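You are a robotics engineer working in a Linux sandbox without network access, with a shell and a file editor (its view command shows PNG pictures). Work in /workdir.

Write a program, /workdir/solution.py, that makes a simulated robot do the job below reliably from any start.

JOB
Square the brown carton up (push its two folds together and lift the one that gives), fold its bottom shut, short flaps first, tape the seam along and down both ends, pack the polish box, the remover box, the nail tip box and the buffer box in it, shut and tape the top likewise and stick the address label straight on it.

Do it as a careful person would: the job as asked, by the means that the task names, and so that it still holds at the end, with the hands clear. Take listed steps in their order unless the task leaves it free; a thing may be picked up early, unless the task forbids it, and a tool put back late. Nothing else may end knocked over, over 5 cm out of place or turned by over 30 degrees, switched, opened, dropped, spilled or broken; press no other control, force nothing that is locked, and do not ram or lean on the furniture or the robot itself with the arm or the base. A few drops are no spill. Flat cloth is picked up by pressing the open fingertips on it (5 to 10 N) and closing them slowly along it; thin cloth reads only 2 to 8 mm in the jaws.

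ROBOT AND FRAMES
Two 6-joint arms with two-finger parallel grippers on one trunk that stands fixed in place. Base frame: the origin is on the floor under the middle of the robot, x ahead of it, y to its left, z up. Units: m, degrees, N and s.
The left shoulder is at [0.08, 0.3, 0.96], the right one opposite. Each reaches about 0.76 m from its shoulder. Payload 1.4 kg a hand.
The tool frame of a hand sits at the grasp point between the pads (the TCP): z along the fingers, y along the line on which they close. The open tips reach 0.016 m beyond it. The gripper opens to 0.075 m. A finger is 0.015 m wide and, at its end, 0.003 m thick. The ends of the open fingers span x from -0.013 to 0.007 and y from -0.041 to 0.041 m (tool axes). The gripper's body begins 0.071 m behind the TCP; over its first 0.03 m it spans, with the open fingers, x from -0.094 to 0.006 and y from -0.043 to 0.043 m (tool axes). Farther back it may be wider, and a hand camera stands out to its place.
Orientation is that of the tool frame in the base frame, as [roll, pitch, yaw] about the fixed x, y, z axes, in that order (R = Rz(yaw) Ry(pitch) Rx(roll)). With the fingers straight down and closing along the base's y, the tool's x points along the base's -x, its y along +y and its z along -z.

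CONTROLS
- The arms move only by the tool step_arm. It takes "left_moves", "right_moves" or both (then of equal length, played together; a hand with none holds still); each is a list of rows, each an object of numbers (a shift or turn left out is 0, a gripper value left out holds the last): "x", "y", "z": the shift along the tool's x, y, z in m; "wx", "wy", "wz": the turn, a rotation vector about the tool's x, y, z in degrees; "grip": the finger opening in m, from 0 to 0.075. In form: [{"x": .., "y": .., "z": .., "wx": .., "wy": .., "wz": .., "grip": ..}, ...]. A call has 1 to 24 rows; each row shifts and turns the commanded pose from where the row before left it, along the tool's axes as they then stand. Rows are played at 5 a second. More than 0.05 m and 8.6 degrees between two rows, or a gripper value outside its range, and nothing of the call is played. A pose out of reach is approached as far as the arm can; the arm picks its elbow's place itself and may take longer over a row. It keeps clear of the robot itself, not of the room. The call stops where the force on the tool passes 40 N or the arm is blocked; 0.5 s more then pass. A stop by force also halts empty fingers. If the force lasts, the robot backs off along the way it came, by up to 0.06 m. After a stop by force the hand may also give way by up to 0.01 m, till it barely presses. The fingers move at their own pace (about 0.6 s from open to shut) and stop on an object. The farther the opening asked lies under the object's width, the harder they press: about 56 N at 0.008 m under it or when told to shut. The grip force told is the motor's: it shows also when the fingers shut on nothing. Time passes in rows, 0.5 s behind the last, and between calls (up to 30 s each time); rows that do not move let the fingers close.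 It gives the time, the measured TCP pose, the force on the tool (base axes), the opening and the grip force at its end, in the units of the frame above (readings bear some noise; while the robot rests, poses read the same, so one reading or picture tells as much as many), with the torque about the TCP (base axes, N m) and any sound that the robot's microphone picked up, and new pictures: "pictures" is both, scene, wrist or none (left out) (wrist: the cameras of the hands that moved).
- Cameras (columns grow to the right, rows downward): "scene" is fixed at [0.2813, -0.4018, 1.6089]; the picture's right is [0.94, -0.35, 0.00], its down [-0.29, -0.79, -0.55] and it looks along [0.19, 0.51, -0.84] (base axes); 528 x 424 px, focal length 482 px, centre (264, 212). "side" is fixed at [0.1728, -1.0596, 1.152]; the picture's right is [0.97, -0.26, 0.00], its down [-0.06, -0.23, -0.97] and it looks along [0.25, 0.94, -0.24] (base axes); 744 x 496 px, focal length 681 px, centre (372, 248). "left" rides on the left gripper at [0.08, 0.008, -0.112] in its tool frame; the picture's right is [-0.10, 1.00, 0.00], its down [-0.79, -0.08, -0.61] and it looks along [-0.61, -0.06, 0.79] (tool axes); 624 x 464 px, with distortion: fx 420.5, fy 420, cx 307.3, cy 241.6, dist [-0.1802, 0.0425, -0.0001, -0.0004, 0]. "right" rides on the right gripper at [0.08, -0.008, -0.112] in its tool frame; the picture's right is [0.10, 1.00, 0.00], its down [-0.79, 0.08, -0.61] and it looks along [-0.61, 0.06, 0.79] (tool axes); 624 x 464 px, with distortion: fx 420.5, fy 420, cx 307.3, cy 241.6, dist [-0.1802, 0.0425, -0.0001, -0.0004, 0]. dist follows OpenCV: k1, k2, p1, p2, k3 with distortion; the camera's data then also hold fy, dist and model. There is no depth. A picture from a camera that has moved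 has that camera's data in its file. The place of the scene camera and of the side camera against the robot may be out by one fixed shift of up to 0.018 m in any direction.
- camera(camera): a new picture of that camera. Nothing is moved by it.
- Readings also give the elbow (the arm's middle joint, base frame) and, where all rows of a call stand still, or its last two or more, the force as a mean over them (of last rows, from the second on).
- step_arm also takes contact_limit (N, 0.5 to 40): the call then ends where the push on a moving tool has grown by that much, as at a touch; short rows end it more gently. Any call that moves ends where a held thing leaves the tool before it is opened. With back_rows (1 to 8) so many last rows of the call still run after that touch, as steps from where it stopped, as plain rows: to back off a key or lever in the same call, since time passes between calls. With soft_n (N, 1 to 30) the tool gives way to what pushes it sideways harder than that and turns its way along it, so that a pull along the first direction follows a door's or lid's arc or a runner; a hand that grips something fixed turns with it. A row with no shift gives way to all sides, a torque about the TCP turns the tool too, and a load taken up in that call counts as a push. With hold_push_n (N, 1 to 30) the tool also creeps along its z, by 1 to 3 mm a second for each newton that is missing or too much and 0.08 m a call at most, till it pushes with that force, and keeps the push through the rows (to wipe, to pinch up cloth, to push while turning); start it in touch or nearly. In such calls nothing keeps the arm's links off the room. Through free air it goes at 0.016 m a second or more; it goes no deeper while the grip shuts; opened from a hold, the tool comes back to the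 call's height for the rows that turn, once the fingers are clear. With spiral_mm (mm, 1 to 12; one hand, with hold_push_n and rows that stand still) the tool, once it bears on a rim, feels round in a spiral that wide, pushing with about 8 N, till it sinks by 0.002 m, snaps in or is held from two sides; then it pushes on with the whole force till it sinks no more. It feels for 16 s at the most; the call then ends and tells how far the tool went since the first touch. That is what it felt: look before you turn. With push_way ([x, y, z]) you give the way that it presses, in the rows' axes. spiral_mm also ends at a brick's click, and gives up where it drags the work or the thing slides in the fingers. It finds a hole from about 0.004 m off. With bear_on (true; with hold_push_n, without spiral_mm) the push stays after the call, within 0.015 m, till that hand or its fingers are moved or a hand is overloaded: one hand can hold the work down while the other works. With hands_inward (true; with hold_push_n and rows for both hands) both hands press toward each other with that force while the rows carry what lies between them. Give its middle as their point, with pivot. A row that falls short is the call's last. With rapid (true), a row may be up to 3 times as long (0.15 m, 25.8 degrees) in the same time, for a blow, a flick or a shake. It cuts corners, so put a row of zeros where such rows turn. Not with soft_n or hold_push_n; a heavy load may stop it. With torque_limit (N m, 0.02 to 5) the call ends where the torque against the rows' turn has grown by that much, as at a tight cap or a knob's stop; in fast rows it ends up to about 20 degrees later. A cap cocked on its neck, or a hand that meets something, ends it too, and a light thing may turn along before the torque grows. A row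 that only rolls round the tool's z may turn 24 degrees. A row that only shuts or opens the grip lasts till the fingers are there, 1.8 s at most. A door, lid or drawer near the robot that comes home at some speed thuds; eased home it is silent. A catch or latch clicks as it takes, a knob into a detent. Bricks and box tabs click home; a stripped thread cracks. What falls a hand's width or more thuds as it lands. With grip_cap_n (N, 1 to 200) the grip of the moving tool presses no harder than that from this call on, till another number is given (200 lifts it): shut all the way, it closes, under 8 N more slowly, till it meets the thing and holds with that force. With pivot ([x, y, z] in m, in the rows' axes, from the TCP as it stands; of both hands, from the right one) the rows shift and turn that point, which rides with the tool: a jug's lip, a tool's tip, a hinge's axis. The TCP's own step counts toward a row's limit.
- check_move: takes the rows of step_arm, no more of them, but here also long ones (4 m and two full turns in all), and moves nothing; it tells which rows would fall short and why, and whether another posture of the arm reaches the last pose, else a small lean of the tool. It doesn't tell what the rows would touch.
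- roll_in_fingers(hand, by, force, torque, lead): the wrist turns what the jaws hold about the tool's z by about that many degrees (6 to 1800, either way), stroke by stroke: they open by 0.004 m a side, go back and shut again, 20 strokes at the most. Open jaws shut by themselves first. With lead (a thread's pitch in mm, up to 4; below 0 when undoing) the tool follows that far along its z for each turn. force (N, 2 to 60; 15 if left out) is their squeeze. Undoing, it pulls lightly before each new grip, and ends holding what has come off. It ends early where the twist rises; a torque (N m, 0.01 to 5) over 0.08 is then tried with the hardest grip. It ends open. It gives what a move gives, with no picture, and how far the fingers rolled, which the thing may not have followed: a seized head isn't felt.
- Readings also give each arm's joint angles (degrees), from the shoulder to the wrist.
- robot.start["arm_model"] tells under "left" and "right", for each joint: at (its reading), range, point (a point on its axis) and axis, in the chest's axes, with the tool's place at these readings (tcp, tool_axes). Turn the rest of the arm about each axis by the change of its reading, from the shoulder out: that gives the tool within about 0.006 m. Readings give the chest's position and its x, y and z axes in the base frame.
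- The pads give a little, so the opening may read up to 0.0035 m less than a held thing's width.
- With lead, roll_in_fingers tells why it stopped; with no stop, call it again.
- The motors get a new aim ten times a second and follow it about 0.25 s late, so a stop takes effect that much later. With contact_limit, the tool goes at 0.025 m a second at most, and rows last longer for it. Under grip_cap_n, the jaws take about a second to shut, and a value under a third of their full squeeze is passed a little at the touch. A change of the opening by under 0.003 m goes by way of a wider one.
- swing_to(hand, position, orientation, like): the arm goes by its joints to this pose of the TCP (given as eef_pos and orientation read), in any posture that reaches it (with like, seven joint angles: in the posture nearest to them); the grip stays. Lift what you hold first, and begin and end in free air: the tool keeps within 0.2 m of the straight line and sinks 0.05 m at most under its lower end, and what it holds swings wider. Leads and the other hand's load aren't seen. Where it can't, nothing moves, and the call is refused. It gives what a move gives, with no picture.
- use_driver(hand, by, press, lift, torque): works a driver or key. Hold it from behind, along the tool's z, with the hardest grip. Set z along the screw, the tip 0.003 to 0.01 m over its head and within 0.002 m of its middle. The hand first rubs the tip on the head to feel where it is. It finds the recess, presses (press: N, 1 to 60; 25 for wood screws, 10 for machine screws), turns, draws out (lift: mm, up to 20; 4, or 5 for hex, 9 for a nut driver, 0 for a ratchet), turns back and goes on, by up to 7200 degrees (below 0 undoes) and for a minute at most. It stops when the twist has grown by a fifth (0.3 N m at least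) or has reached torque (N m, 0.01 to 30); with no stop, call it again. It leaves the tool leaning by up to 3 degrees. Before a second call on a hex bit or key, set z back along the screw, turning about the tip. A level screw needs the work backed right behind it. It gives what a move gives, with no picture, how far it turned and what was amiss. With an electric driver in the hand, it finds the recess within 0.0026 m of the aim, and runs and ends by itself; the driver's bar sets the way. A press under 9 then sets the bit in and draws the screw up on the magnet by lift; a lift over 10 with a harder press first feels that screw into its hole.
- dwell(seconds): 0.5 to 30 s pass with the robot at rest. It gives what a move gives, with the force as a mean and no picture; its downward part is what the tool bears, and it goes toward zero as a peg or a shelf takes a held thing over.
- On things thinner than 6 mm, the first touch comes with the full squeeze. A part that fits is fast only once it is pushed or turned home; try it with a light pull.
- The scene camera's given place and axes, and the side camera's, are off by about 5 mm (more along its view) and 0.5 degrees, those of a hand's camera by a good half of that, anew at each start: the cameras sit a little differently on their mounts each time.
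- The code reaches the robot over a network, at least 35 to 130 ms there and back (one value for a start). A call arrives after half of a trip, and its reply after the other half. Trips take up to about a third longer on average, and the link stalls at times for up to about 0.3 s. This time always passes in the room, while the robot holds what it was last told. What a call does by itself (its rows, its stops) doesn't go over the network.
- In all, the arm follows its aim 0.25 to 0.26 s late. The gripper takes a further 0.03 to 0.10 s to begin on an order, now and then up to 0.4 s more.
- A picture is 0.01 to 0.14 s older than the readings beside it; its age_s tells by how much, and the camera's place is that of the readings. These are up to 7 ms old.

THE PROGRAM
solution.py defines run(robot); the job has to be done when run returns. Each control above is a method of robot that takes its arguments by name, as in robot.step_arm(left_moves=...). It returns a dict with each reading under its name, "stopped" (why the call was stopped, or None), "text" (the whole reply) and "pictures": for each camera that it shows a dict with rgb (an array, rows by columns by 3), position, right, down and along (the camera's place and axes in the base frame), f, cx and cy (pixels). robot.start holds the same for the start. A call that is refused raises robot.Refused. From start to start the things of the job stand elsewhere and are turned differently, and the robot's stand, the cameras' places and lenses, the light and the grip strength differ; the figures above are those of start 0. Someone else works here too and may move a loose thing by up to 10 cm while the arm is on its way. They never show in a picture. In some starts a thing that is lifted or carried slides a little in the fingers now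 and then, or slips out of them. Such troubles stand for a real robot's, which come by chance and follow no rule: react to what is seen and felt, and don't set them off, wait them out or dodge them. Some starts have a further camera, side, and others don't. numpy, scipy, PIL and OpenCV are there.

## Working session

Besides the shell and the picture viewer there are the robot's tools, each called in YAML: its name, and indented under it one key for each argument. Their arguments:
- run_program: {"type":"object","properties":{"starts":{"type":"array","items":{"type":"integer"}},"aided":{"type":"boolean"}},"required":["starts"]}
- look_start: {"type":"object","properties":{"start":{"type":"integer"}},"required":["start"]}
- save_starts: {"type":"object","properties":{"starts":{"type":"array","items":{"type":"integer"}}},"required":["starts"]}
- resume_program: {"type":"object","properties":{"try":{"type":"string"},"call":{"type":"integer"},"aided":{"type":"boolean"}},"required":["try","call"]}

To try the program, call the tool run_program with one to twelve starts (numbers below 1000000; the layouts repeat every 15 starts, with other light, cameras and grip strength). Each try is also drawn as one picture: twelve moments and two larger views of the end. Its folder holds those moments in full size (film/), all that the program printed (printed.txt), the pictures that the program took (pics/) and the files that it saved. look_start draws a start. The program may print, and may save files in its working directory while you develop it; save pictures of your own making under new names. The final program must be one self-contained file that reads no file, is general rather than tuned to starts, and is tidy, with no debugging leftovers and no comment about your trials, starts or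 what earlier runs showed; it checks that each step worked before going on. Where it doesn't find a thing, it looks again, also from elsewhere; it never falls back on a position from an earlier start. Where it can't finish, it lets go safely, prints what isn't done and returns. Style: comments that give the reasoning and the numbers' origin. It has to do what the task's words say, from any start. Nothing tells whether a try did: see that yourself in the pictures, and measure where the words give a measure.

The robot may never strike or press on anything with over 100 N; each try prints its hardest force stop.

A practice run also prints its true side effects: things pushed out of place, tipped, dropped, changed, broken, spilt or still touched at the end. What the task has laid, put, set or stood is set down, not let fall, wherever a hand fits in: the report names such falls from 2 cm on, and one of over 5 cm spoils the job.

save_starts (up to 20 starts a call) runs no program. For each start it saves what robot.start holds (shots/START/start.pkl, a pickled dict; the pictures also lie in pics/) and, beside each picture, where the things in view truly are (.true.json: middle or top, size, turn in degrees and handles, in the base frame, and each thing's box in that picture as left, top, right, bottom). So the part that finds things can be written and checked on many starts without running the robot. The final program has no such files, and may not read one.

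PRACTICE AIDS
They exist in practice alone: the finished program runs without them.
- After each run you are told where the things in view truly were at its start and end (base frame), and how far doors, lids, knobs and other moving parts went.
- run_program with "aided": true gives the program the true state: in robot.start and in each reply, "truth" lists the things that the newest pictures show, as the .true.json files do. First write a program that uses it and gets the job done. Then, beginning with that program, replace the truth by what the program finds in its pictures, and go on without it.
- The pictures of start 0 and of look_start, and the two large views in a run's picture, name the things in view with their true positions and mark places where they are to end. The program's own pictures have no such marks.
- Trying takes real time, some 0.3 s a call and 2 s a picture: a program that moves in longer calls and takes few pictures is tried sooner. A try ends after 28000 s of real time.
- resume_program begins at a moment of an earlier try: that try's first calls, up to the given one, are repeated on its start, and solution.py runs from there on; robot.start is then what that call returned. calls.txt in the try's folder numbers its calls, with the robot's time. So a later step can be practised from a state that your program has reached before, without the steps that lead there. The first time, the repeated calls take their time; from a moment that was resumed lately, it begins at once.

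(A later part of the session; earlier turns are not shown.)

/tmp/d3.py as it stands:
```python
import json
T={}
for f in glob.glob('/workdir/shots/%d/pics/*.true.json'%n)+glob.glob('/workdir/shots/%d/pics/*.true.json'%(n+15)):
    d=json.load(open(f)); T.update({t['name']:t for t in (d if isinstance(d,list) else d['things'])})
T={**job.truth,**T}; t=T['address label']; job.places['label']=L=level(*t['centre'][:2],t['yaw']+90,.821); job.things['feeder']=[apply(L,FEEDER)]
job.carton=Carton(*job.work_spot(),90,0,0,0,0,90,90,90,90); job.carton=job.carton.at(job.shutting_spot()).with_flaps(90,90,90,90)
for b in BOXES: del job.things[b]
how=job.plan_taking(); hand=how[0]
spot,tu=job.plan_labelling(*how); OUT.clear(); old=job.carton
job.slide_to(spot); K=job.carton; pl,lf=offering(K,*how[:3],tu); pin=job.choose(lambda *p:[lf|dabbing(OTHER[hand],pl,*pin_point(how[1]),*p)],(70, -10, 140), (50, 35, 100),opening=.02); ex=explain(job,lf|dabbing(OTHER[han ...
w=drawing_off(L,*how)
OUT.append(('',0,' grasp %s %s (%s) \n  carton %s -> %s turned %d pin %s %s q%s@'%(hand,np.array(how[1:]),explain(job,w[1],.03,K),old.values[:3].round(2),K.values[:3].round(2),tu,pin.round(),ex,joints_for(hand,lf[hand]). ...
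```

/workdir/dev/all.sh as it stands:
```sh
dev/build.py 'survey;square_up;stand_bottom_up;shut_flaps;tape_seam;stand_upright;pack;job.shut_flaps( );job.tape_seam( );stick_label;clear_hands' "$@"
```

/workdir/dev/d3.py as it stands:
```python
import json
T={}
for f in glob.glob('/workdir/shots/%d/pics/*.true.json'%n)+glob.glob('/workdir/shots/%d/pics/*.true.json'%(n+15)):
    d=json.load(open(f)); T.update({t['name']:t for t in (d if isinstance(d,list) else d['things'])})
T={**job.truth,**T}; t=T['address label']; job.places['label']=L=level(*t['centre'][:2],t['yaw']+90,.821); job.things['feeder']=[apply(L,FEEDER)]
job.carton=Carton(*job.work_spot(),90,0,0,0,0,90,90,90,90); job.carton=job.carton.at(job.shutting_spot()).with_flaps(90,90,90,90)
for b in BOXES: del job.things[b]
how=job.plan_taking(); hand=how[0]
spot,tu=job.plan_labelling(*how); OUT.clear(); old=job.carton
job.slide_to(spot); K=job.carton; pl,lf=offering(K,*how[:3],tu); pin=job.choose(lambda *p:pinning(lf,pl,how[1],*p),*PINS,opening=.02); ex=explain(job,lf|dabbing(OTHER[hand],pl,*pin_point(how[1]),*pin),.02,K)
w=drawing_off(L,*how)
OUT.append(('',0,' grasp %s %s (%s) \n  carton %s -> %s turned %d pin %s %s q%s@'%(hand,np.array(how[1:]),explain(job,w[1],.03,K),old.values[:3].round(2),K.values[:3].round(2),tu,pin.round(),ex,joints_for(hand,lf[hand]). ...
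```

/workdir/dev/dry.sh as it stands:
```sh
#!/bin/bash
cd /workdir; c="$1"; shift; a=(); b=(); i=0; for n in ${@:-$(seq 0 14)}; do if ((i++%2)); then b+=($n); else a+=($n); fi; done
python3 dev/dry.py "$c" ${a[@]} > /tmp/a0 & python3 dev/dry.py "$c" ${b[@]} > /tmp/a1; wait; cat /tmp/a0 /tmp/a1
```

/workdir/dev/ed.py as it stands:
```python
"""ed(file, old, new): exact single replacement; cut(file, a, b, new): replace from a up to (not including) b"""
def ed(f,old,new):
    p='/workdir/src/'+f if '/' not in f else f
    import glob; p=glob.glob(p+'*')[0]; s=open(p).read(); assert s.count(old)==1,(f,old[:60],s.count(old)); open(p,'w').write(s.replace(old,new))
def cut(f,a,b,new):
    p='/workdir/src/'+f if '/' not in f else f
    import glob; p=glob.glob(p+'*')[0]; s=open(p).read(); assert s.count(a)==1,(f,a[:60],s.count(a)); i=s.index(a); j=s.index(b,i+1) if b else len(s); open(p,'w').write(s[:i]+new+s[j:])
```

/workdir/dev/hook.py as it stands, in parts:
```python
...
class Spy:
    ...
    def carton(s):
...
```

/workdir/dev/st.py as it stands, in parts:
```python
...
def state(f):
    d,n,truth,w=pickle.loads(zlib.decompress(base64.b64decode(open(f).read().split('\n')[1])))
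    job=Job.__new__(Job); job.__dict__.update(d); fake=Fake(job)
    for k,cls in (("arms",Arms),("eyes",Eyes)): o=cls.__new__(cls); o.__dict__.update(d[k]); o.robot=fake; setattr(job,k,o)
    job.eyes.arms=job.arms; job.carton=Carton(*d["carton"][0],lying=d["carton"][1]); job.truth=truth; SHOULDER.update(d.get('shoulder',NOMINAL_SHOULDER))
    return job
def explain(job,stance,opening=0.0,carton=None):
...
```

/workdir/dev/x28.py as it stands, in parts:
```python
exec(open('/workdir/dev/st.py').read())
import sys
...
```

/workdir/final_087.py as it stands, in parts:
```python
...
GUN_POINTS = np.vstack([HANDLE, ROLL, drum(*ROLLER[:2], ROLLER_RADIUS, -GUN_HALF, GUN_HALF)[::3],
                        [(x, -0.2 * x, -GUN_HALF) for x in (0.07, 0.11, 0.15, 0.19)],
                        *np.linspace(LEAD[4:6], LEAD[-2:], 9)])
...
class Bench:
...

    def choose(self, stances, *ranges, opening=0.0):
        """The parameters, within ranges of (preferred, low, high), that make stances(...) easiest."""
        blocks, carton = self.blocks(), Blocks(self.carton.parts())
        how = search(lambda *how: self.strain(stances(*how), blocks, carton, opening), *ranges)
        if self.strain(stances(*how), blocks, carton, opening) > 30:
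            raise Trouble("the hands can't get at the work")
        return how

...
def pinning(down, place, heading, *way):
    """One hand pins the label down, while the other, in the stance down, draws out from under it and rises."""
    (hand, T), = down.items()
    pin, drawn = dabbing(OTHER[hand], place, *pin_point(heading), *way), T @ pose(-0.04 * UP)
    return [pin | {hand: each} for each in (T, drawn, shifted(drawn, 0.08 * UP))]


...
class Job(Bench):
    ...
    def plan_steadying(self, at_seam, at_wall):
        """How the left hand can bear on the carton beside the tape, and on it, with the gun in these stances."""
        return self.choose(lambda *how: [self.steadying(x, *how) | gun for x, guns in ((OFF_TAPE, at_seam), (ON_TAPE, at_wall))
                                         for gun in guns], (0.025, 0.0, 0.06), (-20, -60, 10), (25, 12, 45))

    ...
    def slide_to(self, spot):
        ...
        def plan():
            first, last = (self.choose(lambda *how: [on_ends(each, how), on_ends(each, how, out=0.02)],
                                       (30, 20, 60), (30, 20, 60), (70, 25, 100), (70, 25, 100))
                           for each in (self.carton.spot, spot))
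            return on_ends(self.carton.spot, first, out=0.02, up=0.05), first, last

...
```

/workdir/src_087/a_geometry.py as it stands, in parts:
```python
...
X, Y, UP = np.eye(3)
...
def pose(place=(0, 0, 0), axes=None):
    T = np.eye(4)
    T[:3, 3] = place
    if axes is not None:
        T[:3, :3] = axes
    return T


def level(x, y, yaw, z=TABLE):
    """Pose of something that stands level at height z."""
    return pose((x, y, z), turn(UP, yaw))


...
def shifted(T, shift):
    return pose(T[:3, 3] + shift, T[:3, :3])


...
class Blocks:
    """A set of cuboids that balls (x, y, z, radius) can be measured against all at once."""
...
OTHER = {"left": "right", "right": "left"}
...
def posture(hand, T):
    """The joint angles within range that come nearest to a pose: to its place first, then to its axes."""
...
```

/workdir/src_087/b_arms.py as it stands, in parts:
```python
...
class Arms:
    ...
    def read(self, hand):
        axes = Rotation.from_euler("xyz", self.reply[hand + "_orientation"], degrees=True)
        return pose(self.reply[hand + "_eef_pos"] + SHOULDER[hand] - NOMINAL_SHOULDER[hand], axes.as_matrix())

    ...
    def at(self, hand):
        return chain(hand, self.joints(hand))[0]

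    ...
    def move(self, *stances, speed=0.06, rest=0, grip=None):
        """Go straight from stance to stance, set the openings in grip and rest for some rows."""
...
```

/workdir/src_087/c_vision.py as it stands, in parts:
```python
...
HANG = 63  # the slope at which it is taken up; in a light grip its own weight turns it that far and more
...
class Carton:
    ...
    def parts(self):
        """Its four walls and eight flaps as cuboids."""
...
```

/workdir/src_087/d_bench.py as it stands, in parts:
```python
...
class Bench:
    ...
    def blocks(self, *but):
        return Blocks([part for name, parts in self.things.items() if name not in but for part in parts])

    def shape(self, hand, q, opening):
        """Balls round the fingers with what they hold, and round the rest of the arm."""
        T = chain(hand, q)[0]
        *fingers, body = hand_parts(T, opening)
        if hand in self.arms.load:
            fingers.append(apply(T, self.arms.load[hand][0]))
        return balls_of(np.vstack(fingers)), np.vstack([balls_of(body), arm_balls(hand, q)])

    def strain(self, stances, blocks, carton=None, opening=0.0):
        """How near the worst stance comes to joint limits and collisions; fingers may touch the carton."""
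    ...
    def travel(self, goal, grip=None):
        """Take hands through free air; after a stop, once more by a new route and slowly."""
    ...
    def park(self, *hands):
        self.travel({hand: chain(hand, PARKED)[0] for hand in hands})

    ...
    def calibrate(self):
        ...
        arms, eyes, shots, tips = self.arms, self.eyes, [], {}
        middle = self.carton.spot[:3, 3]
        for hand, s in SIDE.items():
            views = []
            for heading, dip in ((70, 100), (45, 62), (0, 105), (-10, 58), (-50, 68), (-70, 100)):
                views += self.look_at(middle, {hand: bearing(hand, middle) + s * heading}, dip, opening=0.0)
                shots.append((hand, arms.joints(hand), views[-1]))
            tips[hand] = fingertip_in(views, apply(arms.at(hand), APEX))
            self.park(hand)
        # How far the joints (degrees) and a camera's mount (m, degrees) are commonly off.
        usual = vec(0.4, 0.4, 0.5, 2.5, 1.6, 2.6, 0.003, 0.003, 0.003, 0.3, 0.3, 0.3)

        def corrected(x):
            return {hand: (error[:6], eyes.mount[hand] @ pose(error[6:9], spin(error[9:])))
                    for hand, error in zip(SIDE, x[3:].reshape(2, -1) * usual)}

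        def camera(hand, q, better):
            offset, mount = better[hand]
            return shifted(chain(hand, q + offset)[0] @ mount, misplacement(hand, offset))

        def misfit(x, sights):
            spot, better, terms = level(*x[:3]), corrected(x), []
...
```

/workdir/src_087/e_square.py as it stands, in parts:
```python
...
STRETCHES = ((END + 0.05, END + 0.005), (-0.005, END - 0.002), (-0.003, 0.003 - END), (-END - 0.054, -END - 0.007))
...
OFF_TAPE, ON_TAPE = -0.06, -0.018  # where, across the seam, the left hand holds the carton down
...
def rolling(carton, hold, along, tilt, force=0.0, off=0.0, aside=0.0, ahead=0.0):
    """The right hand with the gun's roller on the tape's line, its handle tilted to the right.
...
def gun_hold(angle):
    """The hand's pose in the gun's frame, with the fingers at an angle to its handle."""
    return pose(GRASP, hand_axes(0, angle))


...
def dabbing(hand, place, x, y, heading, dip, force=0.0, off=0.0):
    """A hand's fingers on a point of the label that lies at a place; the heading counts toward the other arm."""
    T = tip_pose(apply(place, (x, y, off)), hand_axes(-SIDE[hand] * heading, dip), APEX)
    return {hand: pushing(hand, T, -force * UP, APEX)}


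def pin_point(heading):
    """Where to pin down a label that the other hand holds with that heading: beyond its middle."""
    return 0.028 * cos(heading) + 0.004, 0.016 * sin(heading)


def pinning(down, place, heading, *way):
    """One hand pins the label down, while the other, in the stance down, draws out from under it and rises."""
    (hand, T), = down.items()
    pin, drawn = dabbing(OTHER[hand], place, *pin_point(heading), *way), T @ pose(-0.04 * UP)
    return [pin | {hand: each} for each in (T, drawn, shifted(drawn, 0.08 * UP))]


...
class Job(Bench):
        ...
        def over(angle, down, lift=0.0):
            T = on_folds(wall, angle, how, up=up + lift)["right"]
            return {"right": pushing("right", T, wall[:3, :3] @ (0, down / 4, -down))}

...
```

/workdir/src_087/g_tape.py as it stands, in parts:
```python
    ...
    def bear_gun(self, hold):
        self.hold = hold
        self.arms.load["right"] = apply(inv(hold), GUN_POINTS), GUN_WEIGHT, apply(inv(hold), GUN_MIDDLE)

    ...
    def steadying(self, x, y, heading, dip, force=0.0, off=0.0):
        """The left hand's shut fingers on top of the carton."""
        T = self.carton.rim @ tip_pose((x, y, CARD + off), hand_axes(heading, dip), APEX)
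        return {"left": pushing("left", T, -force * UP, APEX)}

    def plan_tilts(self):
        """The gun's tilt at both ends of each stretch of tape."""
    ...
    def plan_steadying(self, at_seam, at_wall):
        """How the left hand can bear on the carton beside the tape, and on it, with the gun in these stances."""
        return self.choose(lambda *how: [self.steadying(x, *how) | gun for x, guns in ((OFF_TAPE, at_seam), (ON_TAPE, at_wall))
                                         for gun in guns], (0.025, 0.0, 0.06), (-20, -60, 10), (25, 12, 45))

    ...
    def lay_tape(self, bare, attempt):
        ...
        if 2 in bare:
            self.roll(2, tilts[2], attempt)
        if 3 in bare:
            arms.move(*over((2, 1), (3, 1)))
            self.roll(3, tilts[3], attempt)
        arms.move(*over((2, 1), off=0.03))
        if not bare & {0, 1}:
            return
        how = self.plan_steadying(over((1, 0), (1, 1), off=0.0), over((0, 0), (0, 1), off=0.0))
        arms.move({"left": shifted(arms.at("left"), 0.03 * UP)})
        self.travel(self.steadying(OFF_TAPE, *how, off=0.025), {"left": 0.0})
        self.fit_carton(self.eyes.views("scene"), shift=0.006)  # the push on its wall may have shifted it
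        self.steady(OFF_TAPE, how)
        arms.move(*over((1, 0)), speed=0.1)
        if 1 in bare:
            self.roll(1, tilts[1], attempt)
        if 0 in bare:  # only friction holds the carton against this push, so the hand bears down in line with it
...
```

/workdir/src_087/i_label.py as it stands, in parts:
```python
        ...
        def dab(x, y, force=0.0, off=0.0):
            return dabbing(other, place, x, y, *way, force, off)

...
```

```bash
cd /workdir; cat > dev/x31.py <<'EOF'
exec(open('/workdir/dev/st.py').read())
import sys
for f in sys.argv[1:]:
    job=state(f); job.things.pop('gun',None); job.bear_gun(gun_hold(-HANG)); t=job.plan_tilts()
    R=lambda *a,off=0:[job.rolling(STRETCHES[s][e],t[s,e],off=off) for s,e in a]
    A,B=R((1,0),(1,1))+R((0,1),off=.022),R((0,1))+R((0,0),off=.012)+R((0,0))
    out=[]
    for how in (job.plan_steadying(R((1,0),(1,1)),R((0,0),(0,1))),job.plan_steadying(A,B[:2])):
        S=[job.steadying(x,*how)|g for x,gs in ((OFF_TAPE,A),(ON_TAPE,B)) for g in gs]
        out.append('%s %.1f %s'%(how.round(3),job.strain(S,job.blocks(),Blocks(job.carton.parts())),sorted({e for s in S for e in explain(job,s,0,job.carton).split('; ') if e[:1] in('a','l')})))
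    print(f[5:17],int(f.split('/')[1].split('start')[1])%15,'top' if 'job' in f else 'bot',re.sub(' +',' ',out[0][:32]),'->',re.sub(" +|'",' ',out[1])[:170])
EOF
python3 dev/x31.py runs/087_start{68,63,71,72,52,46}/state_shut_flaps.txt runs/082_start55/state_shut_flaps.txt > /tmp/a0 & python3 dev/x31.py runs/087_start{68,63,71,72,52,46}/state_jobshut_flaps.txt runs/080_start43/state_jobshut_flaps.txt; wait; cat /tmp/a0
```

```text
087_start68/ 8 top [ 0. -19.689 12. ] 0.6 [' -> [ 0.028 -13.977 12. ] 1.4 [ apart 12 ,  apart 23 ,  apart 25 ,  l arm14-stand 13 ,  l q3=-78 ]
087_start63/ 3 top [ 0.034 -10.467 12. ] 1.0 [' -> [ 0. -23.717 13.099] 1.7 [ apart 10 ,  apart 21 ,  apart 27 ,  l q3=-79 ]
087_start71/ 11 top [ 0.036 -1.664 12.022] 0.1 [] -> [ 0.031 -6.549 12.721] 0.2 [ apart 29 ]
087_start72/ 12 top [ 0. -22.14 12. ] 1.2 ['apa -> [ 0. -24.519 12. ] 1.9 [ apart 19 ,  apart 22 ,  apart 28 ,  apart 8 ,  l arm14-stand 12 ]
087_start52/ 7 top [ 0.033 -2.952 12.325] 0.0 [] -> [ 0.035 -4.265 12.025] 0.1 []
087_start46/ 1 top [ 0.033 3.96 12. ] 0.3 [] -> [ 0.021 -2.43 14.71 ] 0.3 [ apart 27 ,  apart 29 ]
080_start43/ 13 top [ 0.033 -13.071 12. ] 1.5 [' -> [ 0. -24.948 12. ] 2.0 [ apart 18 ,  apart 21 ,  apart 28 ,  apart 7 ,  l arm14-stand 11 ]
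087_start68/ 8 bot [ 0.012 4.617 27.026] 1.4 ['apa -> [ 0. -18.819 12. ] 2.4 [ apart 15 ,  apart 24 ,  apart 28 ,  apart 4 ,  l arm14-stand 11 ]
087_start63/ 3 bot [ 0. -16.668 12.003] 0.8 [' -> [ 0.001 -19.442 12. ] 1.4 [ apart 13 ,  apart 23 ,  apart 24 ,  apart 28 ]
087_start71/ 11 bot [ 0.034 3.427 12. ] 0.0 [] -> [ 0.036 4.24 12. ] 0.0 []
087_start72/ 12 bot [ 0.033 1.256 12.007] 0.0 [] -> [ 0.034 1.455 12. ] 0.0 []
087_start52/ 7 bot [ 0.033 0.193 12.08 ] 0.0 [] -> [ 0.034 0.484 12. ] 0.0 []
087_start46/ 1 bot [ 0.033 -0.013 12.039] 0.2 [] -> [ 0.025 -4.482 13.514] 0.2 []
082_start55/ 10 bot [ 0.038 -3.923 12. ] 0.8 ['apa -> [ 0.01 -15.574 12. ] 1.1 [ apart 16 ,  apart 25 ,  apart 27 ,  apart 28 ]
```

```bash
cd /workdir; cat > dev/x31.py <<'EOF'
exec(open('/workdir/dev/st.py').read())
import sys
for f in sys.argv[1:]:
    job=state(f); job.things.pop('gun',None); job.bear_gun(gun_hold(-HANG)); t=job.plan_tilts()
    R=lambda *a,off=0:[job.rolling(STRETCHES[s][e],t[s,e],off=off) for s,e in a]
    print(f[5:17],int(f.split('/')[1].split('start')[1])%15,'top' if 'job' in f else 'bot',t[:2].ravel())
    for how in (job.plan_steadying(R((1,0),(1,1))+R((0,1),off=.022),R((0,1))+R((0,0),off=.012)),job.plan_steadying(R((1,0),(1,1)),R((1,1),(0,1),off=.022)+R((0,0),off=.012))):
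        out=[]
        for x,e,off in ((OFF_TAPE,(1,0),0),(OFF_TAPE,(1,1),0),(OFF_TAPE,(0,1),.022),(ON_TAPE,(1,1),.022),(ON_TAPE,(0,1),.022),(ON_TAPE,(0,1),0),(ON_TAPE,(0,0),.012),(ON_TAPE,(0,0),0)):
            st=job.steadying(x,*how)|R(e,off=off)[0]
            S=[np.vstack(job.shape(h,posture(h,T),0)) for h,T in st.items()]
            D=np.linalg.norm(S[0][:,None,:3]-S[1][None,:,:3],axis=2)-S[0][:,3:]-S[1][:,3]; i,j=np.unravel_index(D.argmin(),D.shape); out.append('%d(%d,%d)'%(round(D.min()*1000),int(i-len(S[0])+18),int(j-len(S[1])+18)))
        print('   ',how.round(3),' '.join(out))
EOF
python3 dev/x31.py runs/087_start{68,63}/state_shut_flaps.txt runs/082_start55/state_shut_flaps.txt > /tmp/a0 & python3 dev/x31.py runs/087_start{68,63,72}/state_jobshut_flaps.txt runs/080_start43/state_jobshut_flaps.txt; wait; cat /tmp/a0
```

```text
087_start68/ 8 top [ 8.  12.5 32.5 32.5]
    [  0.028 -13.977  12.   ] 34(-33,-40) 42(7,6) 59(7,6) 36(-51,-27) 35(15,6) 25(7,6) 23(7,6) 12(7,6)
    [  0.028 -13.977  12.   ] 34(-33,-40) 42(7,6) 59(7,6) 36(-51,-27) 35(15,6) 25(7,6) 23(7,6) 12(7,6)
087_start63/ 3 top [ 8.  12.5 32.5 32.5]
    [  0.    -23.717  13.099] 27(-63,-40) 32(7,6) 51(7,6) 28(-5,-28) 27(15,6) 21(7,6) 21(7,6) 10(7,6)
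    [  0.    -23.741  13.193] 27(-63,-40) 32(7,6) 51(7,6) 28(-5,-28) 27(15,6) 21(7,6) 21(7,6) 10(7,6)
087_start72/ 12 top [ 8.  12.5 32.5 32.5]
    [  0.    -24.519  12.   ] 28(-63,-40) 37(7,6) 52(7,6) 29(-5,-28) 31(15,6) 22(7,6) 19(7,6) 8(7,6)
    [  0.    -24.526  12.   ] 28(-63,-40) 37(7,6) 52(7,6) 28(-5,-28) 31(15,6) 22(7,6) 19(7,6) 8(7,6)
080_start43/ 13 top [ 8.  12.5 32.5 32.5]
    [  0.    -24.948  12.   ] 28(-63,-40) 37(7,6) 51(7,6) 28(-5,-28) 32(15,6) 21(7,6) 18(7,6) 7(7,6)
    [  0.    -24.905  12.   ] 28(-63,-40) 37(7,6) 51(7,6) 28(-5,-28) 32(15,6) 21(7,6) 18(7,6) 7(7,6)
087_start68/ 8 bot [14.   16.25 32.5  32.5 ]
    [  0.    -18.819  12.   ] 28(-63,-40) 35(7,6) 57(7,6) 34(7,6) 38(7,6) 24(7,6) 15(7,6) 4(7,6)
    [  0.    -18.415  12.   ] 28(-63,-40) 35(7,6) 58(7,6) 33(7,6) 39(7,6) 25(7,6) 17(7,6) 6(7,6)
087_start63/ 3 bot [11.   16.25 32.5  32.5 ]
    [  0.001 -19.442  12.   ] 28(-63,-40) 36(7,6) 55(7,6) 34(-5,-28) 37(7,6) 23(7,6) 24(7,6) 13(7,6)
    [  0.013 -15.623  12.   ] 29(-63,-40) 38(7,6) 57(7,6) 35(7,6) 36(7,6) 23(7,6) 24(7,6) 13(7,6)
082_start55/ 10 bot [11.   16.25 32.5  32.5 ]
    [  0.01  -15.574  12.   ] 28(-63,-40) 37(7,6) 59(7,6) 35(7,6) 39(7,6) 25(7,6) 27(7,6) 16(7,6)
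    [ 0.026 -9.869 13.574] 32(-33,-40) 33(7,6) 60(7,6) 30(7,6) 39(7,6) 24(7,6) 30(7,6) 18(7,6)
```

```bash
cd /workdir; sed -n '/def square_up/,/def [a-z_]*(self.*:$/p' src/e_square.py | head -3; sed -n '/def square_up/,+28p' src/e_square.py | tail -26; for r in 087_start67 087_start52 082_start52 080_start37; do echo $r; grep -e 'open_folds' runs/$r/log.txt | grep -v -e search -e fit | awk -F'open_folds:' '{split($2,a,/[ <]/); if (NR==1) b=a[1]; if (a[1]-b>=4 && a[1]-b<=28) print}' | sed -E 's/ [bflr][BT]-?[0-9]+//g; s/ t[0-9]+ open_folds//; s/<square_up:[0-9]+//; s/\[\.[0-9]+ +-?\.[0-9]* +(\.[0-9]+) *\]/\1/g; s/ w0//g; s/ y-?[0-9]+ p-?[0-9]+ r-?[0-9]+//; s/stopped in.*//; s/ +/ /g' | cut -c1-120; done
```

```text
    def square_up(self):
        """Push the folds together while the right one, which gives, is lifted; then set the creases."""
        arms = self.arms
        for attempt, higher in enumerate((0, 0.0015, -0.001, 0.003, 0, -0.002, 0.001, -0.003, 0.002)):
            try:
                for _ in range(3):
                    if not self.make_room():
                        break
                self.open_folds(higher, min(6 + 1.5 * attempt, 9))
            except Trouble:
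                arms.move({hand: shifted(arms.at(hand), 0.005 * s * Y + 0.05 * UP) for hand, s in SIDE.items()})
            self.see_carton(corner=30)
            if self.carton.corner > 150:  # its creases stop at 135; flat either way, it has the same outline
                self.carton = Carton(*self.carton.values[:3], 2, lying=True)
            if self.carton.corner > 55:
                return
        raise Trouble("the carton does not stay open")

    def lowest_wall(self):
        corner = self.carton.corner if self.carton.corner > 5 else 2.0  # flat, its layers gape by 2 degrees
        return self.carton.spot @ pose((0, WIDTH / 2 * cos(corner), 0)), corner

    def opened_spot(self):
        """Where to slide the carton as it rises: there it can be bent on, and then be turned over."""
        blocks, (x, y, yaw) = self.blocks(), self.work_spot()

        def cost(*place):
            wall = level(*place)
            return self.crowding(lying(wall, 135)) + self.crowding(lying(wall, 70)) + self.strain(
087_start67
#63:1448 L.74 e[-1 0 5] F[-1 2 8] R.738 e[1 0 1] F[-3 1 1] 
#64:1453 L.743 e[-15 22 -14] F[-2 5 0] R.745 e[16 -20 -1] F[-2 -4 1] | C.746 w2 
#65:1453 L.743 e[-15 23 -14] F[-1 5 0] R.746 e[16 -19 -1] F[-2 -5 0] | C.746 w2 
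#66:1470 L.745 e[-47 92 -75] F[1 2 2] R.747 e[58 -81 -26] F[-2 -2 2] | C.746 w2 STOP 
TROUBLE open_folds:1470 
#82:1448 L.74 e[0 -2 3] F[-3 3 10] R.738 e[-1 0 2] F[-2 1 1] 
#83:1453 L.743 e[-12 22 -13] F[-2 5 0] R.749 e[10 -19 0] F[2 -5 -1] | C.747 w2 
#84:1470 L.744 e[-38 99 -79] F[-1 0 0] R.749 e[48 -90 -31] F[0 1 1] | C.746 w2 STOP 
TROUBLE open_folds:1470 
#100:1448 L.741 e[2 1 4] F[-1 1 5] R.737 e[1 0 2] F[3 -2 3] 
#101:1453 L.746 e[-7 22 -10] F[0 5 0] R.744 e[8 -19 -1] F[3 -6 0] | C.747 w2 
#102:1453 L.743 e[-7 22 -11] F[0 5 0] R.746 e[9 -19 0] F[2 -6 2] | C.747 w2 
#103:1470 L.753 e[-17 93 -73] F[-2 28 0] R.759 e[33 -87 -25] F[0 -27 2] | C.756 w9 
#104:1472 L.744 e[-6 34 -18] F[-4 9 0] R.829 e[7 -28 -3] F[-1 -8 3] | C.787 w36 
#105:1472 L.746 e[-5 16 -10] F[1 2 -2] R.875 e[4 -14 1] F[3 -5 6] | C.812 w63 
087_start52
#62:1448 L.74 e[-1 0 4] F[-1 2 6] R.743 e[-7 1 5] F[3 -2 11] | C.748 w2 
#63:1453 L.749 e[-5 10 -7] F[-1 2 -1] R.752 e[-7 -1 -3] F[2 -2 -1] | C.748 w2 
TROUBLE open_folds:1471 a finger slid over its fold
#77:1448 L.741 e[0 1 4] F[0 1 6] R.738 e[3 -2 4] F[-2 1 0] 
#78:1453 L.744 e[-14 22 -13] F[1 4 -2] R.75 e[15 -21 3] F[-1 -4 0] | C.747 w2 
#79:1453 L.744 e[-15 23 -13] F[-3 6 0] R.748 e[15 -20 2] F[4 -5 0] | C.747 w2 
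#80:1470 L.746 e[-48 101 -82] F[0 0 -1] R.746 e[67 -91 -27] F[-4 2 1] | C.746 w2 STOP 
TROUBLE open_folds:1470 
#95:1448 L.741 e[2 0 6] F[-3 3 8] R.738 e[-1 1 0] F[-2 1 0] 
#96:1453 L.746 e[-7 22 -11] F[-3 6 0] R.742 e[11 -20 -2] F[4 -6 1] | C.746 w2 
#97:1453 L.743 e[-10 25 -12] F[-3 8 2] R.747 e[9 -17 -1] F[-1 -4 0] | C.747 w2 
#98:1453 L.744 e[-8 23 -11] F[-2 7 1] R.746 e[10 -19 0] F[5 -7 1] | C.747 w2 
#99:1470 L.758 e[-5 98 -74] F[-2 31 0] R.757 e[33 -89 -24] F[-2 -29 2] | C.757 w10 
#100:1472 L.744 e[-3 36 -19] F[0 6 0] R.83 e[9 -30 -2] F[-1 -8 3] | C.788 w36 
#101:1472 L.747 e[-2 17 -9] F[-1 5 -2] R.876 e[6 -13 1] F[1 -5 6] | C.812 w64 
082_start52
#62:1433 L.742 e[-1 0 -1] F[2 0 -1] R.749 e[-5 2 -2] F[-1 1 0] | C.746 w2 
#63:1446 L.755 e[0 1 -2] F[2 1 0] R.754 e[-4 2 0] F[-3 0 0] | C.747 w2 
TROUBLE open_folds:1449 a finger slid over its fold
#78:1433 L.742 e[-1 -1 -1] F[0 0 0] R.753 e[-3 3 -1] F[1 1 1] | C.746 w2 
#79:1446 L.755 e[-1 1 -2] F[2 -2 -1] R.754 e[-4 1 -2] F[3 0 0] | C.746 w2 
TROUBLE open_folds:1449 a finger slid over its fold
#119:1433 L.742 e[0 -1 -1] F[0 0 1] R.742 e[-3 3 -3] F[1 -1 0] 
#120:1446 L.743 e[-4 19 -11] F[1 6 0] R.744 e[2 -15 -3] F[-2 -4 1] | C.747 w2 
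#121:1448 L.753 e[5 84 -58] F[1 27 -1] R.759 e[11 -79 -27] F[-3 -28 2] | C.758 w10 
#122:1450 L.744 e[-2 30 -17] F[0 8 -1] R.83 e[0 -23 -4] F[0 -10 5] | C.789 w36 
#123:1453 L.747 e[-3 13 -10] F[1 2 -2] R.875 e[-1 -11 1] F[0 -5 5] | C.813 w64 
#124:1455 L.749 e[-4 16 -9] F[-2 6 -1] R.876 e[-1 -7 1] F[-3 -3 3] | C.815 w66 
080_start37
#59:1401 L.741 e[0 -1 4] F[-3 2 8] R.742 e[-1 0 4] F[1 0 0] 
#60:1417 L.751 e[-3 9 -8] F[2 1 -1] R.754 e[0 -1 3] F[2 0 0] | C.747 w2 
TROUBLE open_folds:1420 a finger slid over its fold
#80:1401 L.748 e[-1 -1 12] F[-1 4 19] w75 R.76 e[8 18 23] F[-1 8 26] w73 | C.746 w2 
#81:1417 L.758 e[1 4 1] F[-1 1 0] w75 R.759 e[15 0 5] F[-2 2 3] w75 | C.746 w2 
TROUBLE open_folds:1420 a finger slid over its fold
#94:1401 L.74 e[-1 0 4] F[-2 4 7] R.738 e[0 0 1] F[-3 1 3] 
#95:1417 L.745 e[-13 21 -12] F[-2 6 2] R.744 e[13 -21 0] F[-2 -4 0] | C.748 w2 
#96:1419 L.747 e[-54 107 -87] F[0 1 0] R.738 e[75 -105 -36] F[-3 1 1] | C.746 w2 STOP 
TROUBLE open_folds:1419 
#120:1401 L.74 e[-1 1 4] F[-2 2 5] R.74 e[2 -2 4] F[2 0 0] 
#121:1417 L.75 e[-4 9 -5] F[0 2 0] R.753 e[2 -3 1] F[-2 1 0] | C.747 w2 
TROUBLE open_folds:1420 a finger slid over its fold
#140:1401 L.748 e[-2 0 12] F[-3 4 17] w75 R.763 e[5 17 26] F[0 7 24] w73 | C.746 w2 
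#141:1417 L.759 e[0 2 2] F[-1 0 1] w75 R.764 e[4 -1 5] F[-2 0 0] w74 | C.746 w2 
TROUBLE open_folds:1420 a finger slid over its fold
#153:1401 L.741 e[-1 0 5] F[1 1 8] R.741 e[2 -2 4] F[-2 1 0] 
#154:1417 L.745 e[-11 19 -11] F[0 5 1] R.749 e[12 -22 3] F[2 -5 0] | C.747 w2 
#155:1419 L.755 e[-21 92 -71] F[-4 29 1] R.76 e[39 -91 -21] F[3 -29 2] | C.756 w8 
#156:1421 L.746 e[-7 33 -18] F[1 8 1] R.834 e[9 -30 1] F[2 -9 4] | C.789 w36 
#157:1424 L.748 e[-5 15 -10] F[1 2 -2] R.878 e[4 -12 4] F[3 -4 3] | C.813 w65 
```

```bash
cd /workdir; cat > /tmp/e.py <<'EOF'
exec(open('dev/ed.py').read())
ed('g_','how = self.plan_steadying(over((1, 0), (1, 1), off=0.0), over((0, 0), (0, 1), off=0.0))','how = self.plan_steadying(over((1, 0), (1, 1), off=0.0) + over((0, 1)), over((0, 0), (0, 1), off=0.0))')
ed('i_','''        self.park(hand)
        for x, y in ((0, 0), (-0.032, -0.008), (-0.032, 0.008), (0.032, 0.008), (0.032, -0.008)):
            arms.move({other: shifted(arms.at(other), 0.012 * UP)}, dab(x, y, off=0.012), dab(x, y), dab(x, y, 10, -0.004),
                      speed=0.04, rest=2)
        arms.move({other: shifted(arms.at(other), 0.04 * UP)})
''','''        arms.move(dab(*point), dab(*point, off=0.035))
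        for each in (other, hand):  # the arms are in each other's way, so they leave as they came
            self.park(each)
        self.travel(dab(0, 0, off=0.035))
        for x, y in ((0, 0), (-0.032, -0.008), (-0.032, 0.008), (0.032, 0.008), (0.032, -0.008)):
            arms.move(dab(x, y, off=0.012), dab(x, y), dab(x, y, 10, -0.004), speed=0.04, rest=2)
            arms.move({other: shifted(arms.at(other), 0.012 * UP)}, speed=0.04)
        arms.move(dab(0, 0, off=0.04))
''')
ed('e_','''    """One hand pins the label down, while the other, in the stance down, draws out from under it and rises."""
    (hand, T), = down.items()
    pin, drawn = dabbing(OTHER[hand], place, *pin_point(heading), *way), T @ pose(-0.04 * UP)
    return [pin | {hand: each} for each in (T, drawn, shifted(drawn, 0.08 * UP))]
''','''    """One hand pins the label down, while the other, in the stance down, draws out from under it."""
    (hand, T), = down.items()
    return [dabbing(OTHER[hand], place, *pin_point(heading), *way) | {hand: T @ pose(-out * UP)} for out in (0, 0.04)]
''')
EOF
python3 /tmp/e.py; cat > dev/x31.py <<'EOF'
exec(open('/workdir/dev/st.py').read())
import sys
rng=np.random.default_rng(0)
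for f in sys.argv[1:]:
    job=state(f); job.things.pop('gun',None); job.bear_gun(gun_hold(-HANG)); K=job.carton; out=[]
    for k in range(5):
        job.carton=K.at(K.spot@level(*rng.normal(0,(.005,.005,2)),0)); t=job.plan_tilts()
        R=lambda *a,off=0:[job.rolling(STRETCHES[s][e],t[s,e],off=off) for s,e in a]
        out.append('%.3f %.0f %.0f'%tuple(job.plan_steadying(R((1,0),(1,1))+R((0,1),off=.022),R((0,0),(0,1)))))
    print(f[5:],' | '.join(out))
EOF
python3 dev/x31.py runs/087_start{68,63}/state_shut_flaps.txt runs/082_start53/state_shut_flaps.txt > /tmp/a0 & python3 dev/x31.py runs/087_start{68,63,72}/state_jobshut_flaps.txt; wait; cat /tmp/a0;  SHOW= LIM=0.5 dev/dry.sh "$(cat dev/d3.py)" 1 3 9 11 | cut -c1-170 | grep -v '^   \[' | sed 's/ q\[.*//'
```

```text
087_start68/state_jobshut_flaps.txt 0.000 -20 12 | 0.000 -20 12 | 0.010 -15 12 | 0.000 -21 12 | 0.000 -22 12
087_start63/state_jobshut_flaps.txt 0.000 -22 13 | 0.036 -9 12 | 0.030 -10 12 | 0.037 -7 12 | 0.000 -23 12
087_start72/state_jobshut_flaps.txt 0.027 -15 12 | 0.000 -22 12 | 0.023 -59 12 | 0.000 -22 12 | 0.000 -21 12
087_start68/state_shut_flaps.txt 0.000 -19 12 | 0.000 -19 12 | 0.011 -10 12 | 0.006 2 27 | 0.050 -51 22
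087_start63/state_shut_flaps.txt 0.000 -18 12 | 0.000 -13 12 | 0.021 -9 12 | 0.036 -1 12 | 0.000 -19 12
082_start53/state_shut_flaps.txt 0.011 4 27 | 0.000 -17 12 | 0.000 -20 12 | 0.000 -17 12 | 0.000 -13 12
layout 1 edge 0.35
 grasp left [ 30. -90.   5.] (l q3=-77) 
  carton [  0.46  -0.14 -16.9 ] -> [ 0.45 -0.21  1.49] turned -90 pin [80. 50.] 
layout 9 edge 0.30
  slide_to [29.4 30.4 30.7 69.4] 11.1 l arm14-carton -11; l q2=51
 grasp left [-60.  90.  10.] (l q4=170) 
  carton [  0.41  -0.09 -15.38] -> [  0.52  -0.2  -45.  ] turned 90 pin [97. 49.] 
layout 3 edge 0.13
  slide_to [39.8 20 100 43.4] 1.1 l arm3-carton 9; l q5=110; l q5=111; r arm1-leaflet 10; r arm14-gun 10
 grasp right [-90.  90.   0.] () 
  carton [  0.37  -0.03 -13.62] -> [ 0.36 -0.23 53.99] turned 90 pin [80. 50.] r q4=11
layout 11 edge 0.24
 grasp right [-90.  90.   5.] (r q2=45) 
  carton [  0.38  -0.06 -14.43] -> [ 0.38 -0.15 50.76] turned 90 pin [78. 49.] 
```

```bash
cd /workdir; cat > /tmp/e.py <<'EOF'
exec(open('dev/ed.py').read())
ed('g_','(-20, -60, 10), (25, 12, 45))','(-15, -35, 10), (25, 12, 45))')
ed('d_','''    def choose(self, stances, *ranges, opening=0.0):
        """The parameters, within ranges of (preferred, low, high), that make stances(...) easiest."""
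        blocks, carton = self.blocks(), Blocks(self.carton.parts())
''','''    def choose(self, stances, *ranges, opening=0.0, carton=None):
        """The parameters, within ranges of (preferred, low, high), that make stances(...) easiest."""
        blocks, carton = self.blocks(), Blocks((carton or self.carton).parts())
''')
ed('i_','''(30, 20, 60), (30, 20, 60), (70, 25, 100), (70, 25, 100))
''','''(30, 20, 60), (30, 20, 60), (70, 25, 100), (70, 25, 100), carton=self.carton.at(each))
''')
EOF
python3 /tmp/e.py; python3 dev/x31.py runs/087_start{68,52}/state_shut_flaps.txt runs/082_start55/state_shut_flaps.txt > /tmp/a0 & python3 dev/x31.py runs/087_start{46,60,72}/state_jobshut_flaps.txt; wait; cat /tmp/a0;  SHOW=slide_to LIM=0.5 dev/dry.sh "$(cat dev/d3.py)" 1 3 9 11 7 8 | cut -c1-170 | grep -v -e '^   \[' -e grasp | sed 's/ q\[.*//'; dev/all.sh
```

```text
087_start46/state_jobshut_flaps.txt 0.033 4 12 | 0.033 4 12 | 0.033 4 12 | 0.033 3 12 | 0.033 5 12
087_start60/state_jobshut_flaps.txt 0.033 1 12 | 0.020 -2 14 | 0.034 1 12 | 0.016 -4 15 | 0.034 1 12
087_start72/state_jobshut_flaps.txt 0.000 -23 12 | 0.000 -22 12 | 0.000 -24 12 | 0.000 -22 12 | 0.016 -16 12
087_start68/state_shut_flaps.txt 0.000 -19 12 | 0.000 -19 12 | 0.030 -4 12 | 0.005 2 27 | 0.001 1 26
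087_start52/state_shut_flaps.txt 0.033 -1 12 | 0.022 -6 14 | 0.033 -1 12 | 0.022 -6 14 | 0.034 -0 12
082_start55/state_shut_flaps.txt 0.000 -17 12 | 0.008 -13 12 | 0.000 -17 12 | 0.034 -3 12 | 0.037 2 12
layout 1 edge 0.35
  slide_to [30 30 70 70] 0.0 
  slide_to [30 30 70 70] 0.0 
  carton [  0.46  -0.14 -16.9 ] -> [ 0.45 -0.21  1.49] turned -90 pin [80. 50.] 
layout 9 edge 0.30
  slide_to [30 30 70 70] 0.0 
  slide_to [30 30.6 30.8 68.6] 0.0 
  carton [  0.41  -0.09 -15.38] -> [  0.52  -0.2  -45.  ] turned 90 pin [97. 49.] 
layout 7 edge 0.33
  slide_to [30 30 70 70] 0.0 
  slide_to [30.4 26.5 70 53.7] 0.0 
  carton [  0.43  -0.07 -12.75] -> [ 0.47 -0.11 47.64] turned -90 pin [80. 50.] 
layout 3 edge 0.13
  slide_to [30 30 70 70] 0.0 
  slide_to [38.2 20 100 43.4] 1.1 l arm3-carton 8; l q5=110; l q5=111; r arm1-leaflet 10; r arm14-gun 10
  carton [  0.37  -0.03 -13.62] -> [ 0.36 -0.23 53.99] turned 90 pin [80. 50.] r q4=11
layout 11 edge 0.24
  slide_to [30 30 70 70] 0.0 
  slide_to [31 29.2 86 69] 0.0 
  carton [  0.38  -0.06 -14.43] -> [ 0.38 -0.15 50.76] turned 90 pin [78. 49.] 
layout 8 edge 0.18
  slide_to [30 30 70 70] 0.0 
  slide_to [21.6 29.6 99.2 62.6] 0.0 
  carton [  0.38  -0.06 -14.14] -> [ 0.31 -0.13 42.39] turned 90 pin [80. 50.] r q5=116
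```

run_program:
  starts: [84,83,79,80,81,85,88,89,78,77,87,86]
  aided: true

```text
start 84: the program ran to its end; ended at 1252 s after 648 calls; force stops 0; side effects: none; picture: runs/088_start84/film.png
truly, at the start (base frame, m): brown carton middle [0.441, -0.099, 0.742], turned -99.0 degrees; polish box middle [0.509, 0.089, 0.763], turned 28.0 degrees; brown carton inside top [0.399, -0.092, 0.818], turned -99.0 degrees; remover box middle [0.469, 0.162, 0.765], turned 28.0 degrees; nail tip box middle [0.617, 0.147, 0.757], turned 28.0 degrees; buffer box middle [0.578, 0.22, 0.759], turned 28.0 degrees; address label middle [0.483, 0.294, 0.821], turned 28.0 degrees; label feeder middle [0.465, 0.328, 0.783], turned 28.0 degrees; green work board middle [0.498, 0.225, 0.743], turned 28.0 degrees; brown carton left bottom flap middle [0.364, -0.057, 0.748], turned to 0.0 degrees (shut 90.0, open 0.0); brown carton front bottom flap middle [0.355, -0.086, 0.742], turned to 0.0 degrees (shut 90.0, open 0.0); brown carton back bottom flap middle [0.333, -0.234, 0.751], turned to 0.0 degrees (shut 90.0, open 0.0); brown carton left wall middle [0.445, -0.069, 0.748], turned to 2.0 degrees (shut 90.0, open 0.0); brown carton right bottom flap middle [0.333, -0.265, 0.744], turned to -0.0 degrees (shut 90.0, open 0.0); brown carton back wall middle [0.419, -0.247, 0.751], turned to 178.0 degrees (shut 90.0, open 0.0); brown carton right wall middle [0.414, -0.277, 0.744], turned to 2.0 degrees (shut 90.0, open 0.0)
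truly, at the end (base frame, m): brown carton middle [0.575, -0.218, 0.79], turned -134.0 degrees; brown carton inside top [0.52, -0.164, 0.748], turned -134.0 degrees; address label middle [0.478, -0.154, 0.84], turned -41.0 degrees; brown carton right top flap middle [0.47, -0.214, 0.834], turned to 89.8 degrees (shut 90.0, open 0.0); label feeder middle [0.465, 0.328, 0.783], turned 28.0 degrees; brown carton right wall middle [0.444, -0.242, 0.79], turned to 88.1 degrees (shut 90.0, open 0.0); brown carton back top flap middle [0.489, -0.141, 0.838], turned to 90.1 degrees (shut 90.0, open 0.0); brown carton front top flap middle [0.548, -0.191, 0.838], turned to 90.0 degrees (shut 90.0, open 0.0); red tape gun middle [0.496, -0.438, 0.775], turned 4.0 degrees; green work board middle [0.498, 0.225, 0.743], turned 28.0 degrees; brown work board middle [0.503, -0.449, 0.743], turned -87.0 degrees; brown carton back wall middle [0.462, -0.114, 0.79], turned to 91.9 degrees (shut 90.0, open 0.0); brown carton left top flap middle [0.567, -0.118, 0.834], turned to 89.8 degrees (shut 90.0, open 0.0)
truly, parts that move: brown carton left bottom flap turns from 90 (shut) to 0 (open) degrees: 0 at the start, -5.8 to 98.2 on the way, 89.7 at the end; brown carton front bottom flap turns from 90 (shut) to 0 (open) degrees: 0 at the start, -1.1 to 90.3 on the way, 90 at the end; brown carton back bottom flap turns from 90 (shut) to 0 (open) degrees: 0 at the start, -1 to 90.3 on the way, 89.8 at the end; brown carton left wall turns from 90 (shut) to 0 (open) degrees: 2 at the start, 2 to 135 on the way, 88.1 at the end; brown carton right bottom flap turns from 90 (shut) to 0 (open) degrees: -0 at the start, -4.9 to 96.9 on the way, 89.7 at the end; brown carton back wall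 turns from 90 (shut) to 0 (open) degrees: 178 at the start, 45 to 178 on the way, 91.9 at the end; brown carton right wall turns from 90 (shut) to 0 (open) degrees: 2 at the start, 2 to 135 on the way, 88.1 at the end; brown carton right top flap turns from 90 (shut) to 0 (open) degrees: -0 at the start, -2.1 to 93.2 on the way, 89.8 at the end
C[ 0.519 -0.166  0.79 ] y-44 p-90 r-0 w88 rB90 bT90 fT90 lT90 rT90

start 83: the program ran to its end; ended at 1324 s after 646 calls; force stops 0; side effects: none; picture: runs/088_start83/film.png
truly, at the start (base frame, m): brown carton middle [0.408, -0.027, 0.742], turned -79.0 degrees; polish box middle [0.51, 0.195, 0.763], turned 72.0 degrees; brown carton inside top [0.367, -0.035, 0.818], turned -79.0 degrees; remover box middle [0.431, 0.22, 0.765], turned 72.0 degrees; nail tip box middle [0.548, 0.312, 0.757], turned 72.0 degrees; buffer box middle [0.469, 0.338, 0.759], turned 72.0 degrees; address label middle [0.349, 0.326, 0.821], turned 72.0 degrees; brown carton left bottom flap middle [0.321, -0.014, 0.748], turned to 0.0 degrees (shut 90.0, open 0.0); brown carton front bottom flap middle [0.323, -0.044, 0.742], turned to 0.0 degrees (shut 90.0, open 0.0); brown carton left wall middle [0.402, 0.002, 0.748], turned to 2.0 degrees (shut 90.0, open 0.0); label feeder middle [0.313, 0.337, 0.783], turned 72.0 degrees; brown carton back bottom flap middle [0.352, -0.191, 0.751], turned to 0.0 degrees (shut 90.0, open 0.0); brown carton right bottom flap middle [0.362, -0.22, 0.744], turned to -0.0 degrees (shut 90.0, open 0.0); brown carton back wall middle [0.437, -0.174, 0.751], turned to 178.0 degrees (shut 90.0, open 0.0); green work board middle [0.408, 0.286, 0.743], turned 72.0 degrees;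 brown carton left top flap middle [0.483, 0.018, 0.748], turned to 0.0 degrees (shut 90.0, open 0.0)
truly, at the end (base frame, m): brown carton middle [0.376, -0.108, 0.79], turned -56.0 degrees; brown carton inside top [0.313, -0.151, 0.748], turned -56.0 degrees; address label middle [0.301, -0.195, 0.84], turned 32.0 degrees; brown carton right top flap middle [0.351, -0.209, 0.834], turned to 89.7 degrees (shut 90.0, open 0.0); brown carton back top flap middle [0.282, -0.174, 0.838], turned to 90.0 degrees (shut 90.0, open 0.0); label feeder middle [0.313, 0.337, 0.783], turned 72.0 degrees; brown carton right wall middle [0.372, -0.241, 0.79], turned to 89.0 degrees (shut 90.0, open 0.0); red tape gun middle [0.383, -0.434, 0.775], turned 7.0 degrees; brown carton front top flap middle [0.345, -0.129, 0.838], turned to 89.7 degrees (shut 90.0, open 0.0); brown carton back wall middle [0.25, -0.195, 0.79], turned to 91.0 degrees (shut 90.0, open 0.0); brown work board middle [0.393, -0.43, 0.743], turned -82.0 degrees; green work board middle [0.408, 0.286, 0.743], turned 72.0 degrees; brown carton back bottom flap middle [0.282, -0.174, 0.742], turned to 90.0 degrees (shut 90.0, open 0.0); brown carton front bottom flap middle [0.345, -0.129, 0.742], turned to 90.0 degrees (shut 90.0, open 0.0)
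truly, parts that move: brown carton left bottom flap turns from 90 (shut) to 0 (open) degrees: 0 at the start, -4.8 to 95.7 on the way, 89.7 at the end; brown carton front bottom flap turns from 90 (shut) to 0 (open) degrees: 0 at the start, -2.3 to 90.3 on the way, 90 at the end; brown carton left wall turns from 90 (shut) to 0 (open) degrees: 2 at the start, 2 to 135.1 on the way, 89 at the end; brown carton back bottom flap turns from 90 (shut) to 0 (open) degrees: 0 at the start, -1.1 to 90.3 on the way, 90 at the end; brown carton right bottom flap turns from 90 (shut) to 0 (open) degrees: -0 at the start, -3.4 to 99.8 on the way, 89.7 at the end; brown carton back wall turns from 90 (shut) to 0 (open) degrees: 178 at the start, 45 to 178 on the way, 91 at the end; brown carton left top flap turns from 90 (shut) to 0 (open) degrees: 0 at the start, -0.2 to 90 on the way, 89.7 at the end; brown carton right wall turns from 90 (shut) to 0 (open) degrees: 2 at the start, 2 to 135.1 on the way, 89 at the end
C[ 0.313 -0.152  0.79 ] y33 p-90 r0 w89 bB90 fB90 bT90 fT90 rT90

start 79: the program ran to its end; ended at 1260 s after 639 calls; force stops 0; side effects: none; picture: runs/088_start79/film.png
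truly, at the start (base frame, m): brown carton middle [0.455, -0.071, 0.742], turned -72.0 degrees; polish box middle [0.424, 0.329, 0.763], turned -77.0 degrees; brown carton inside top [0.415, -0.084, 0.818], turned -72.0 degrees; remover box middle [0.505, 0.347, 0.765], turned -77.0 degrees; nail tip box middle [0.451, 0.209, 0.757], turned -77.0 degrees; buffer box middle [0.532, 0.227, 0.759], turned -77.0 degrees; address label middle [0.629, 0.298, 0.821], turned -77.0 degrees; brown carton left bottom flap middle [0.367, -0.068, 0.748], turned to 0.0 degrees (shut 90.0, open 0.0); brown carton front bottom flap middle [0.373, -0.098, 0.742], turned to 0.0 degrees (shut 90.0, open 0.0); brown carton left wall middle [0.445, -0.043, 0.748], turned to 2.0 degrees (shut 90.0, open 0.0); brown carton back bottom flap middle [0.419, -0.24, 0.751], turned to 0.0 degrees (shut 90.0, open 0.0); brown carton left top flap middle [0.524, -0.017, 0.748], turned to 0.0 degrees (shut 90.0, open 0.0); green work board middle [0.558, 0.302, 0.743], turned -77.0 degrees; brown carton front top flap middle [0.537, -0.045, 0.742], turned to 0.0 degrees (shut 90.0, open 0.0); brown carton right bottom flap middle [0.432, -0.268, 0.744], turned to -0.0 degrees (shut 90.0, open 0.0); brown carton back wall middle [0.501, -0.214, 0.751], turned to 178.0 degrees (shut 90.0, open 0.0)
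truly, at the end (base frame, m): brown carton middle [0.536, -0.087, 0.79], turned -103.0 degrees; address label middle [0.435, -0.019, 0.84], turned 167.0 degrees; brown carton right top flap middle [0.446, -0.137, 0.834], turned to 89.9 degrees (shut 90.0, open 0.0); brown carton right wall middle [0.438, -0.175, 0.79], turned to 89.7 degrees (shut 90.0, open 0.0); red tape gun middle [0.503, -0.435, 0.775], turned 0.0 degrees; brown carton back top flap middle [0.423, -0.062, 0.838], turned to 90.2 degrees (shut 90.0, open 0.0); brown carton front top flap middle [0.499, -0.079, 0.838], turned to 90.0 degrees (shut 90.0, open 0.0); brown work board middle [0.508, -0.446, 0.743], turned -91.0 degrees; green work board middle [0.558, 0.302, 0.743], turned -77.0 degrees; brown carton back wall middle [0.386, -0.054, 0.79], turned to 90.3 degrees (shut 90.0, open 0.0)
truly, parts that move: brown carton left bottom flap turns from 90 (shut) to 0 (open) degrees: 0 at the start, -2.7 to 98.2 on the way, 89.7 at the end; brown carton front bottom flap turns from 90 (shut) to 0 (open) degrees: 0 at the start, -1.6 to 90.3 on the way, 90 at the end; brown carton left wall turns from 90 (shut) to 0 (open) degrees: 2 at the start, 2 to 135 on the way, 89.7 at the end; brown carton back bottom flap turns from 90 (shut) to 0 (open) degrees: 0 at the start, -1.5 to 90.3 on the way, 89.9 at the end; brown carton left top flap turns from 90 (shut) to 0 (open) degrees: 0 at the start, -0.6 to 93.1 on the way, 89.9 at the end; brown carton front top flap turns from 90 (shut) to 0 (open) degrees: 0 at the start, 0 to 90.3 on the way, 90 at the end; brown carton right bottom flap turns from 90 (shut) to 0 (open) degrees: -0 at the start, -0 to 99.8 on the way, 89.7 at the end; brown carton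 back wall turns from 90 (shut) to 0 (open) degrees: 178 at the start, 45 to 178 on the way, 90.3 at the end
C[ 0.461 -0.07   0.79 ] y-13 p-90 r0 w90 bT90 fT90 rT90

start 80: the program ran to its end; ended at 1255 s after 598 calls; force stops 0; side effects: none; picture: runs/088_start80/film.png
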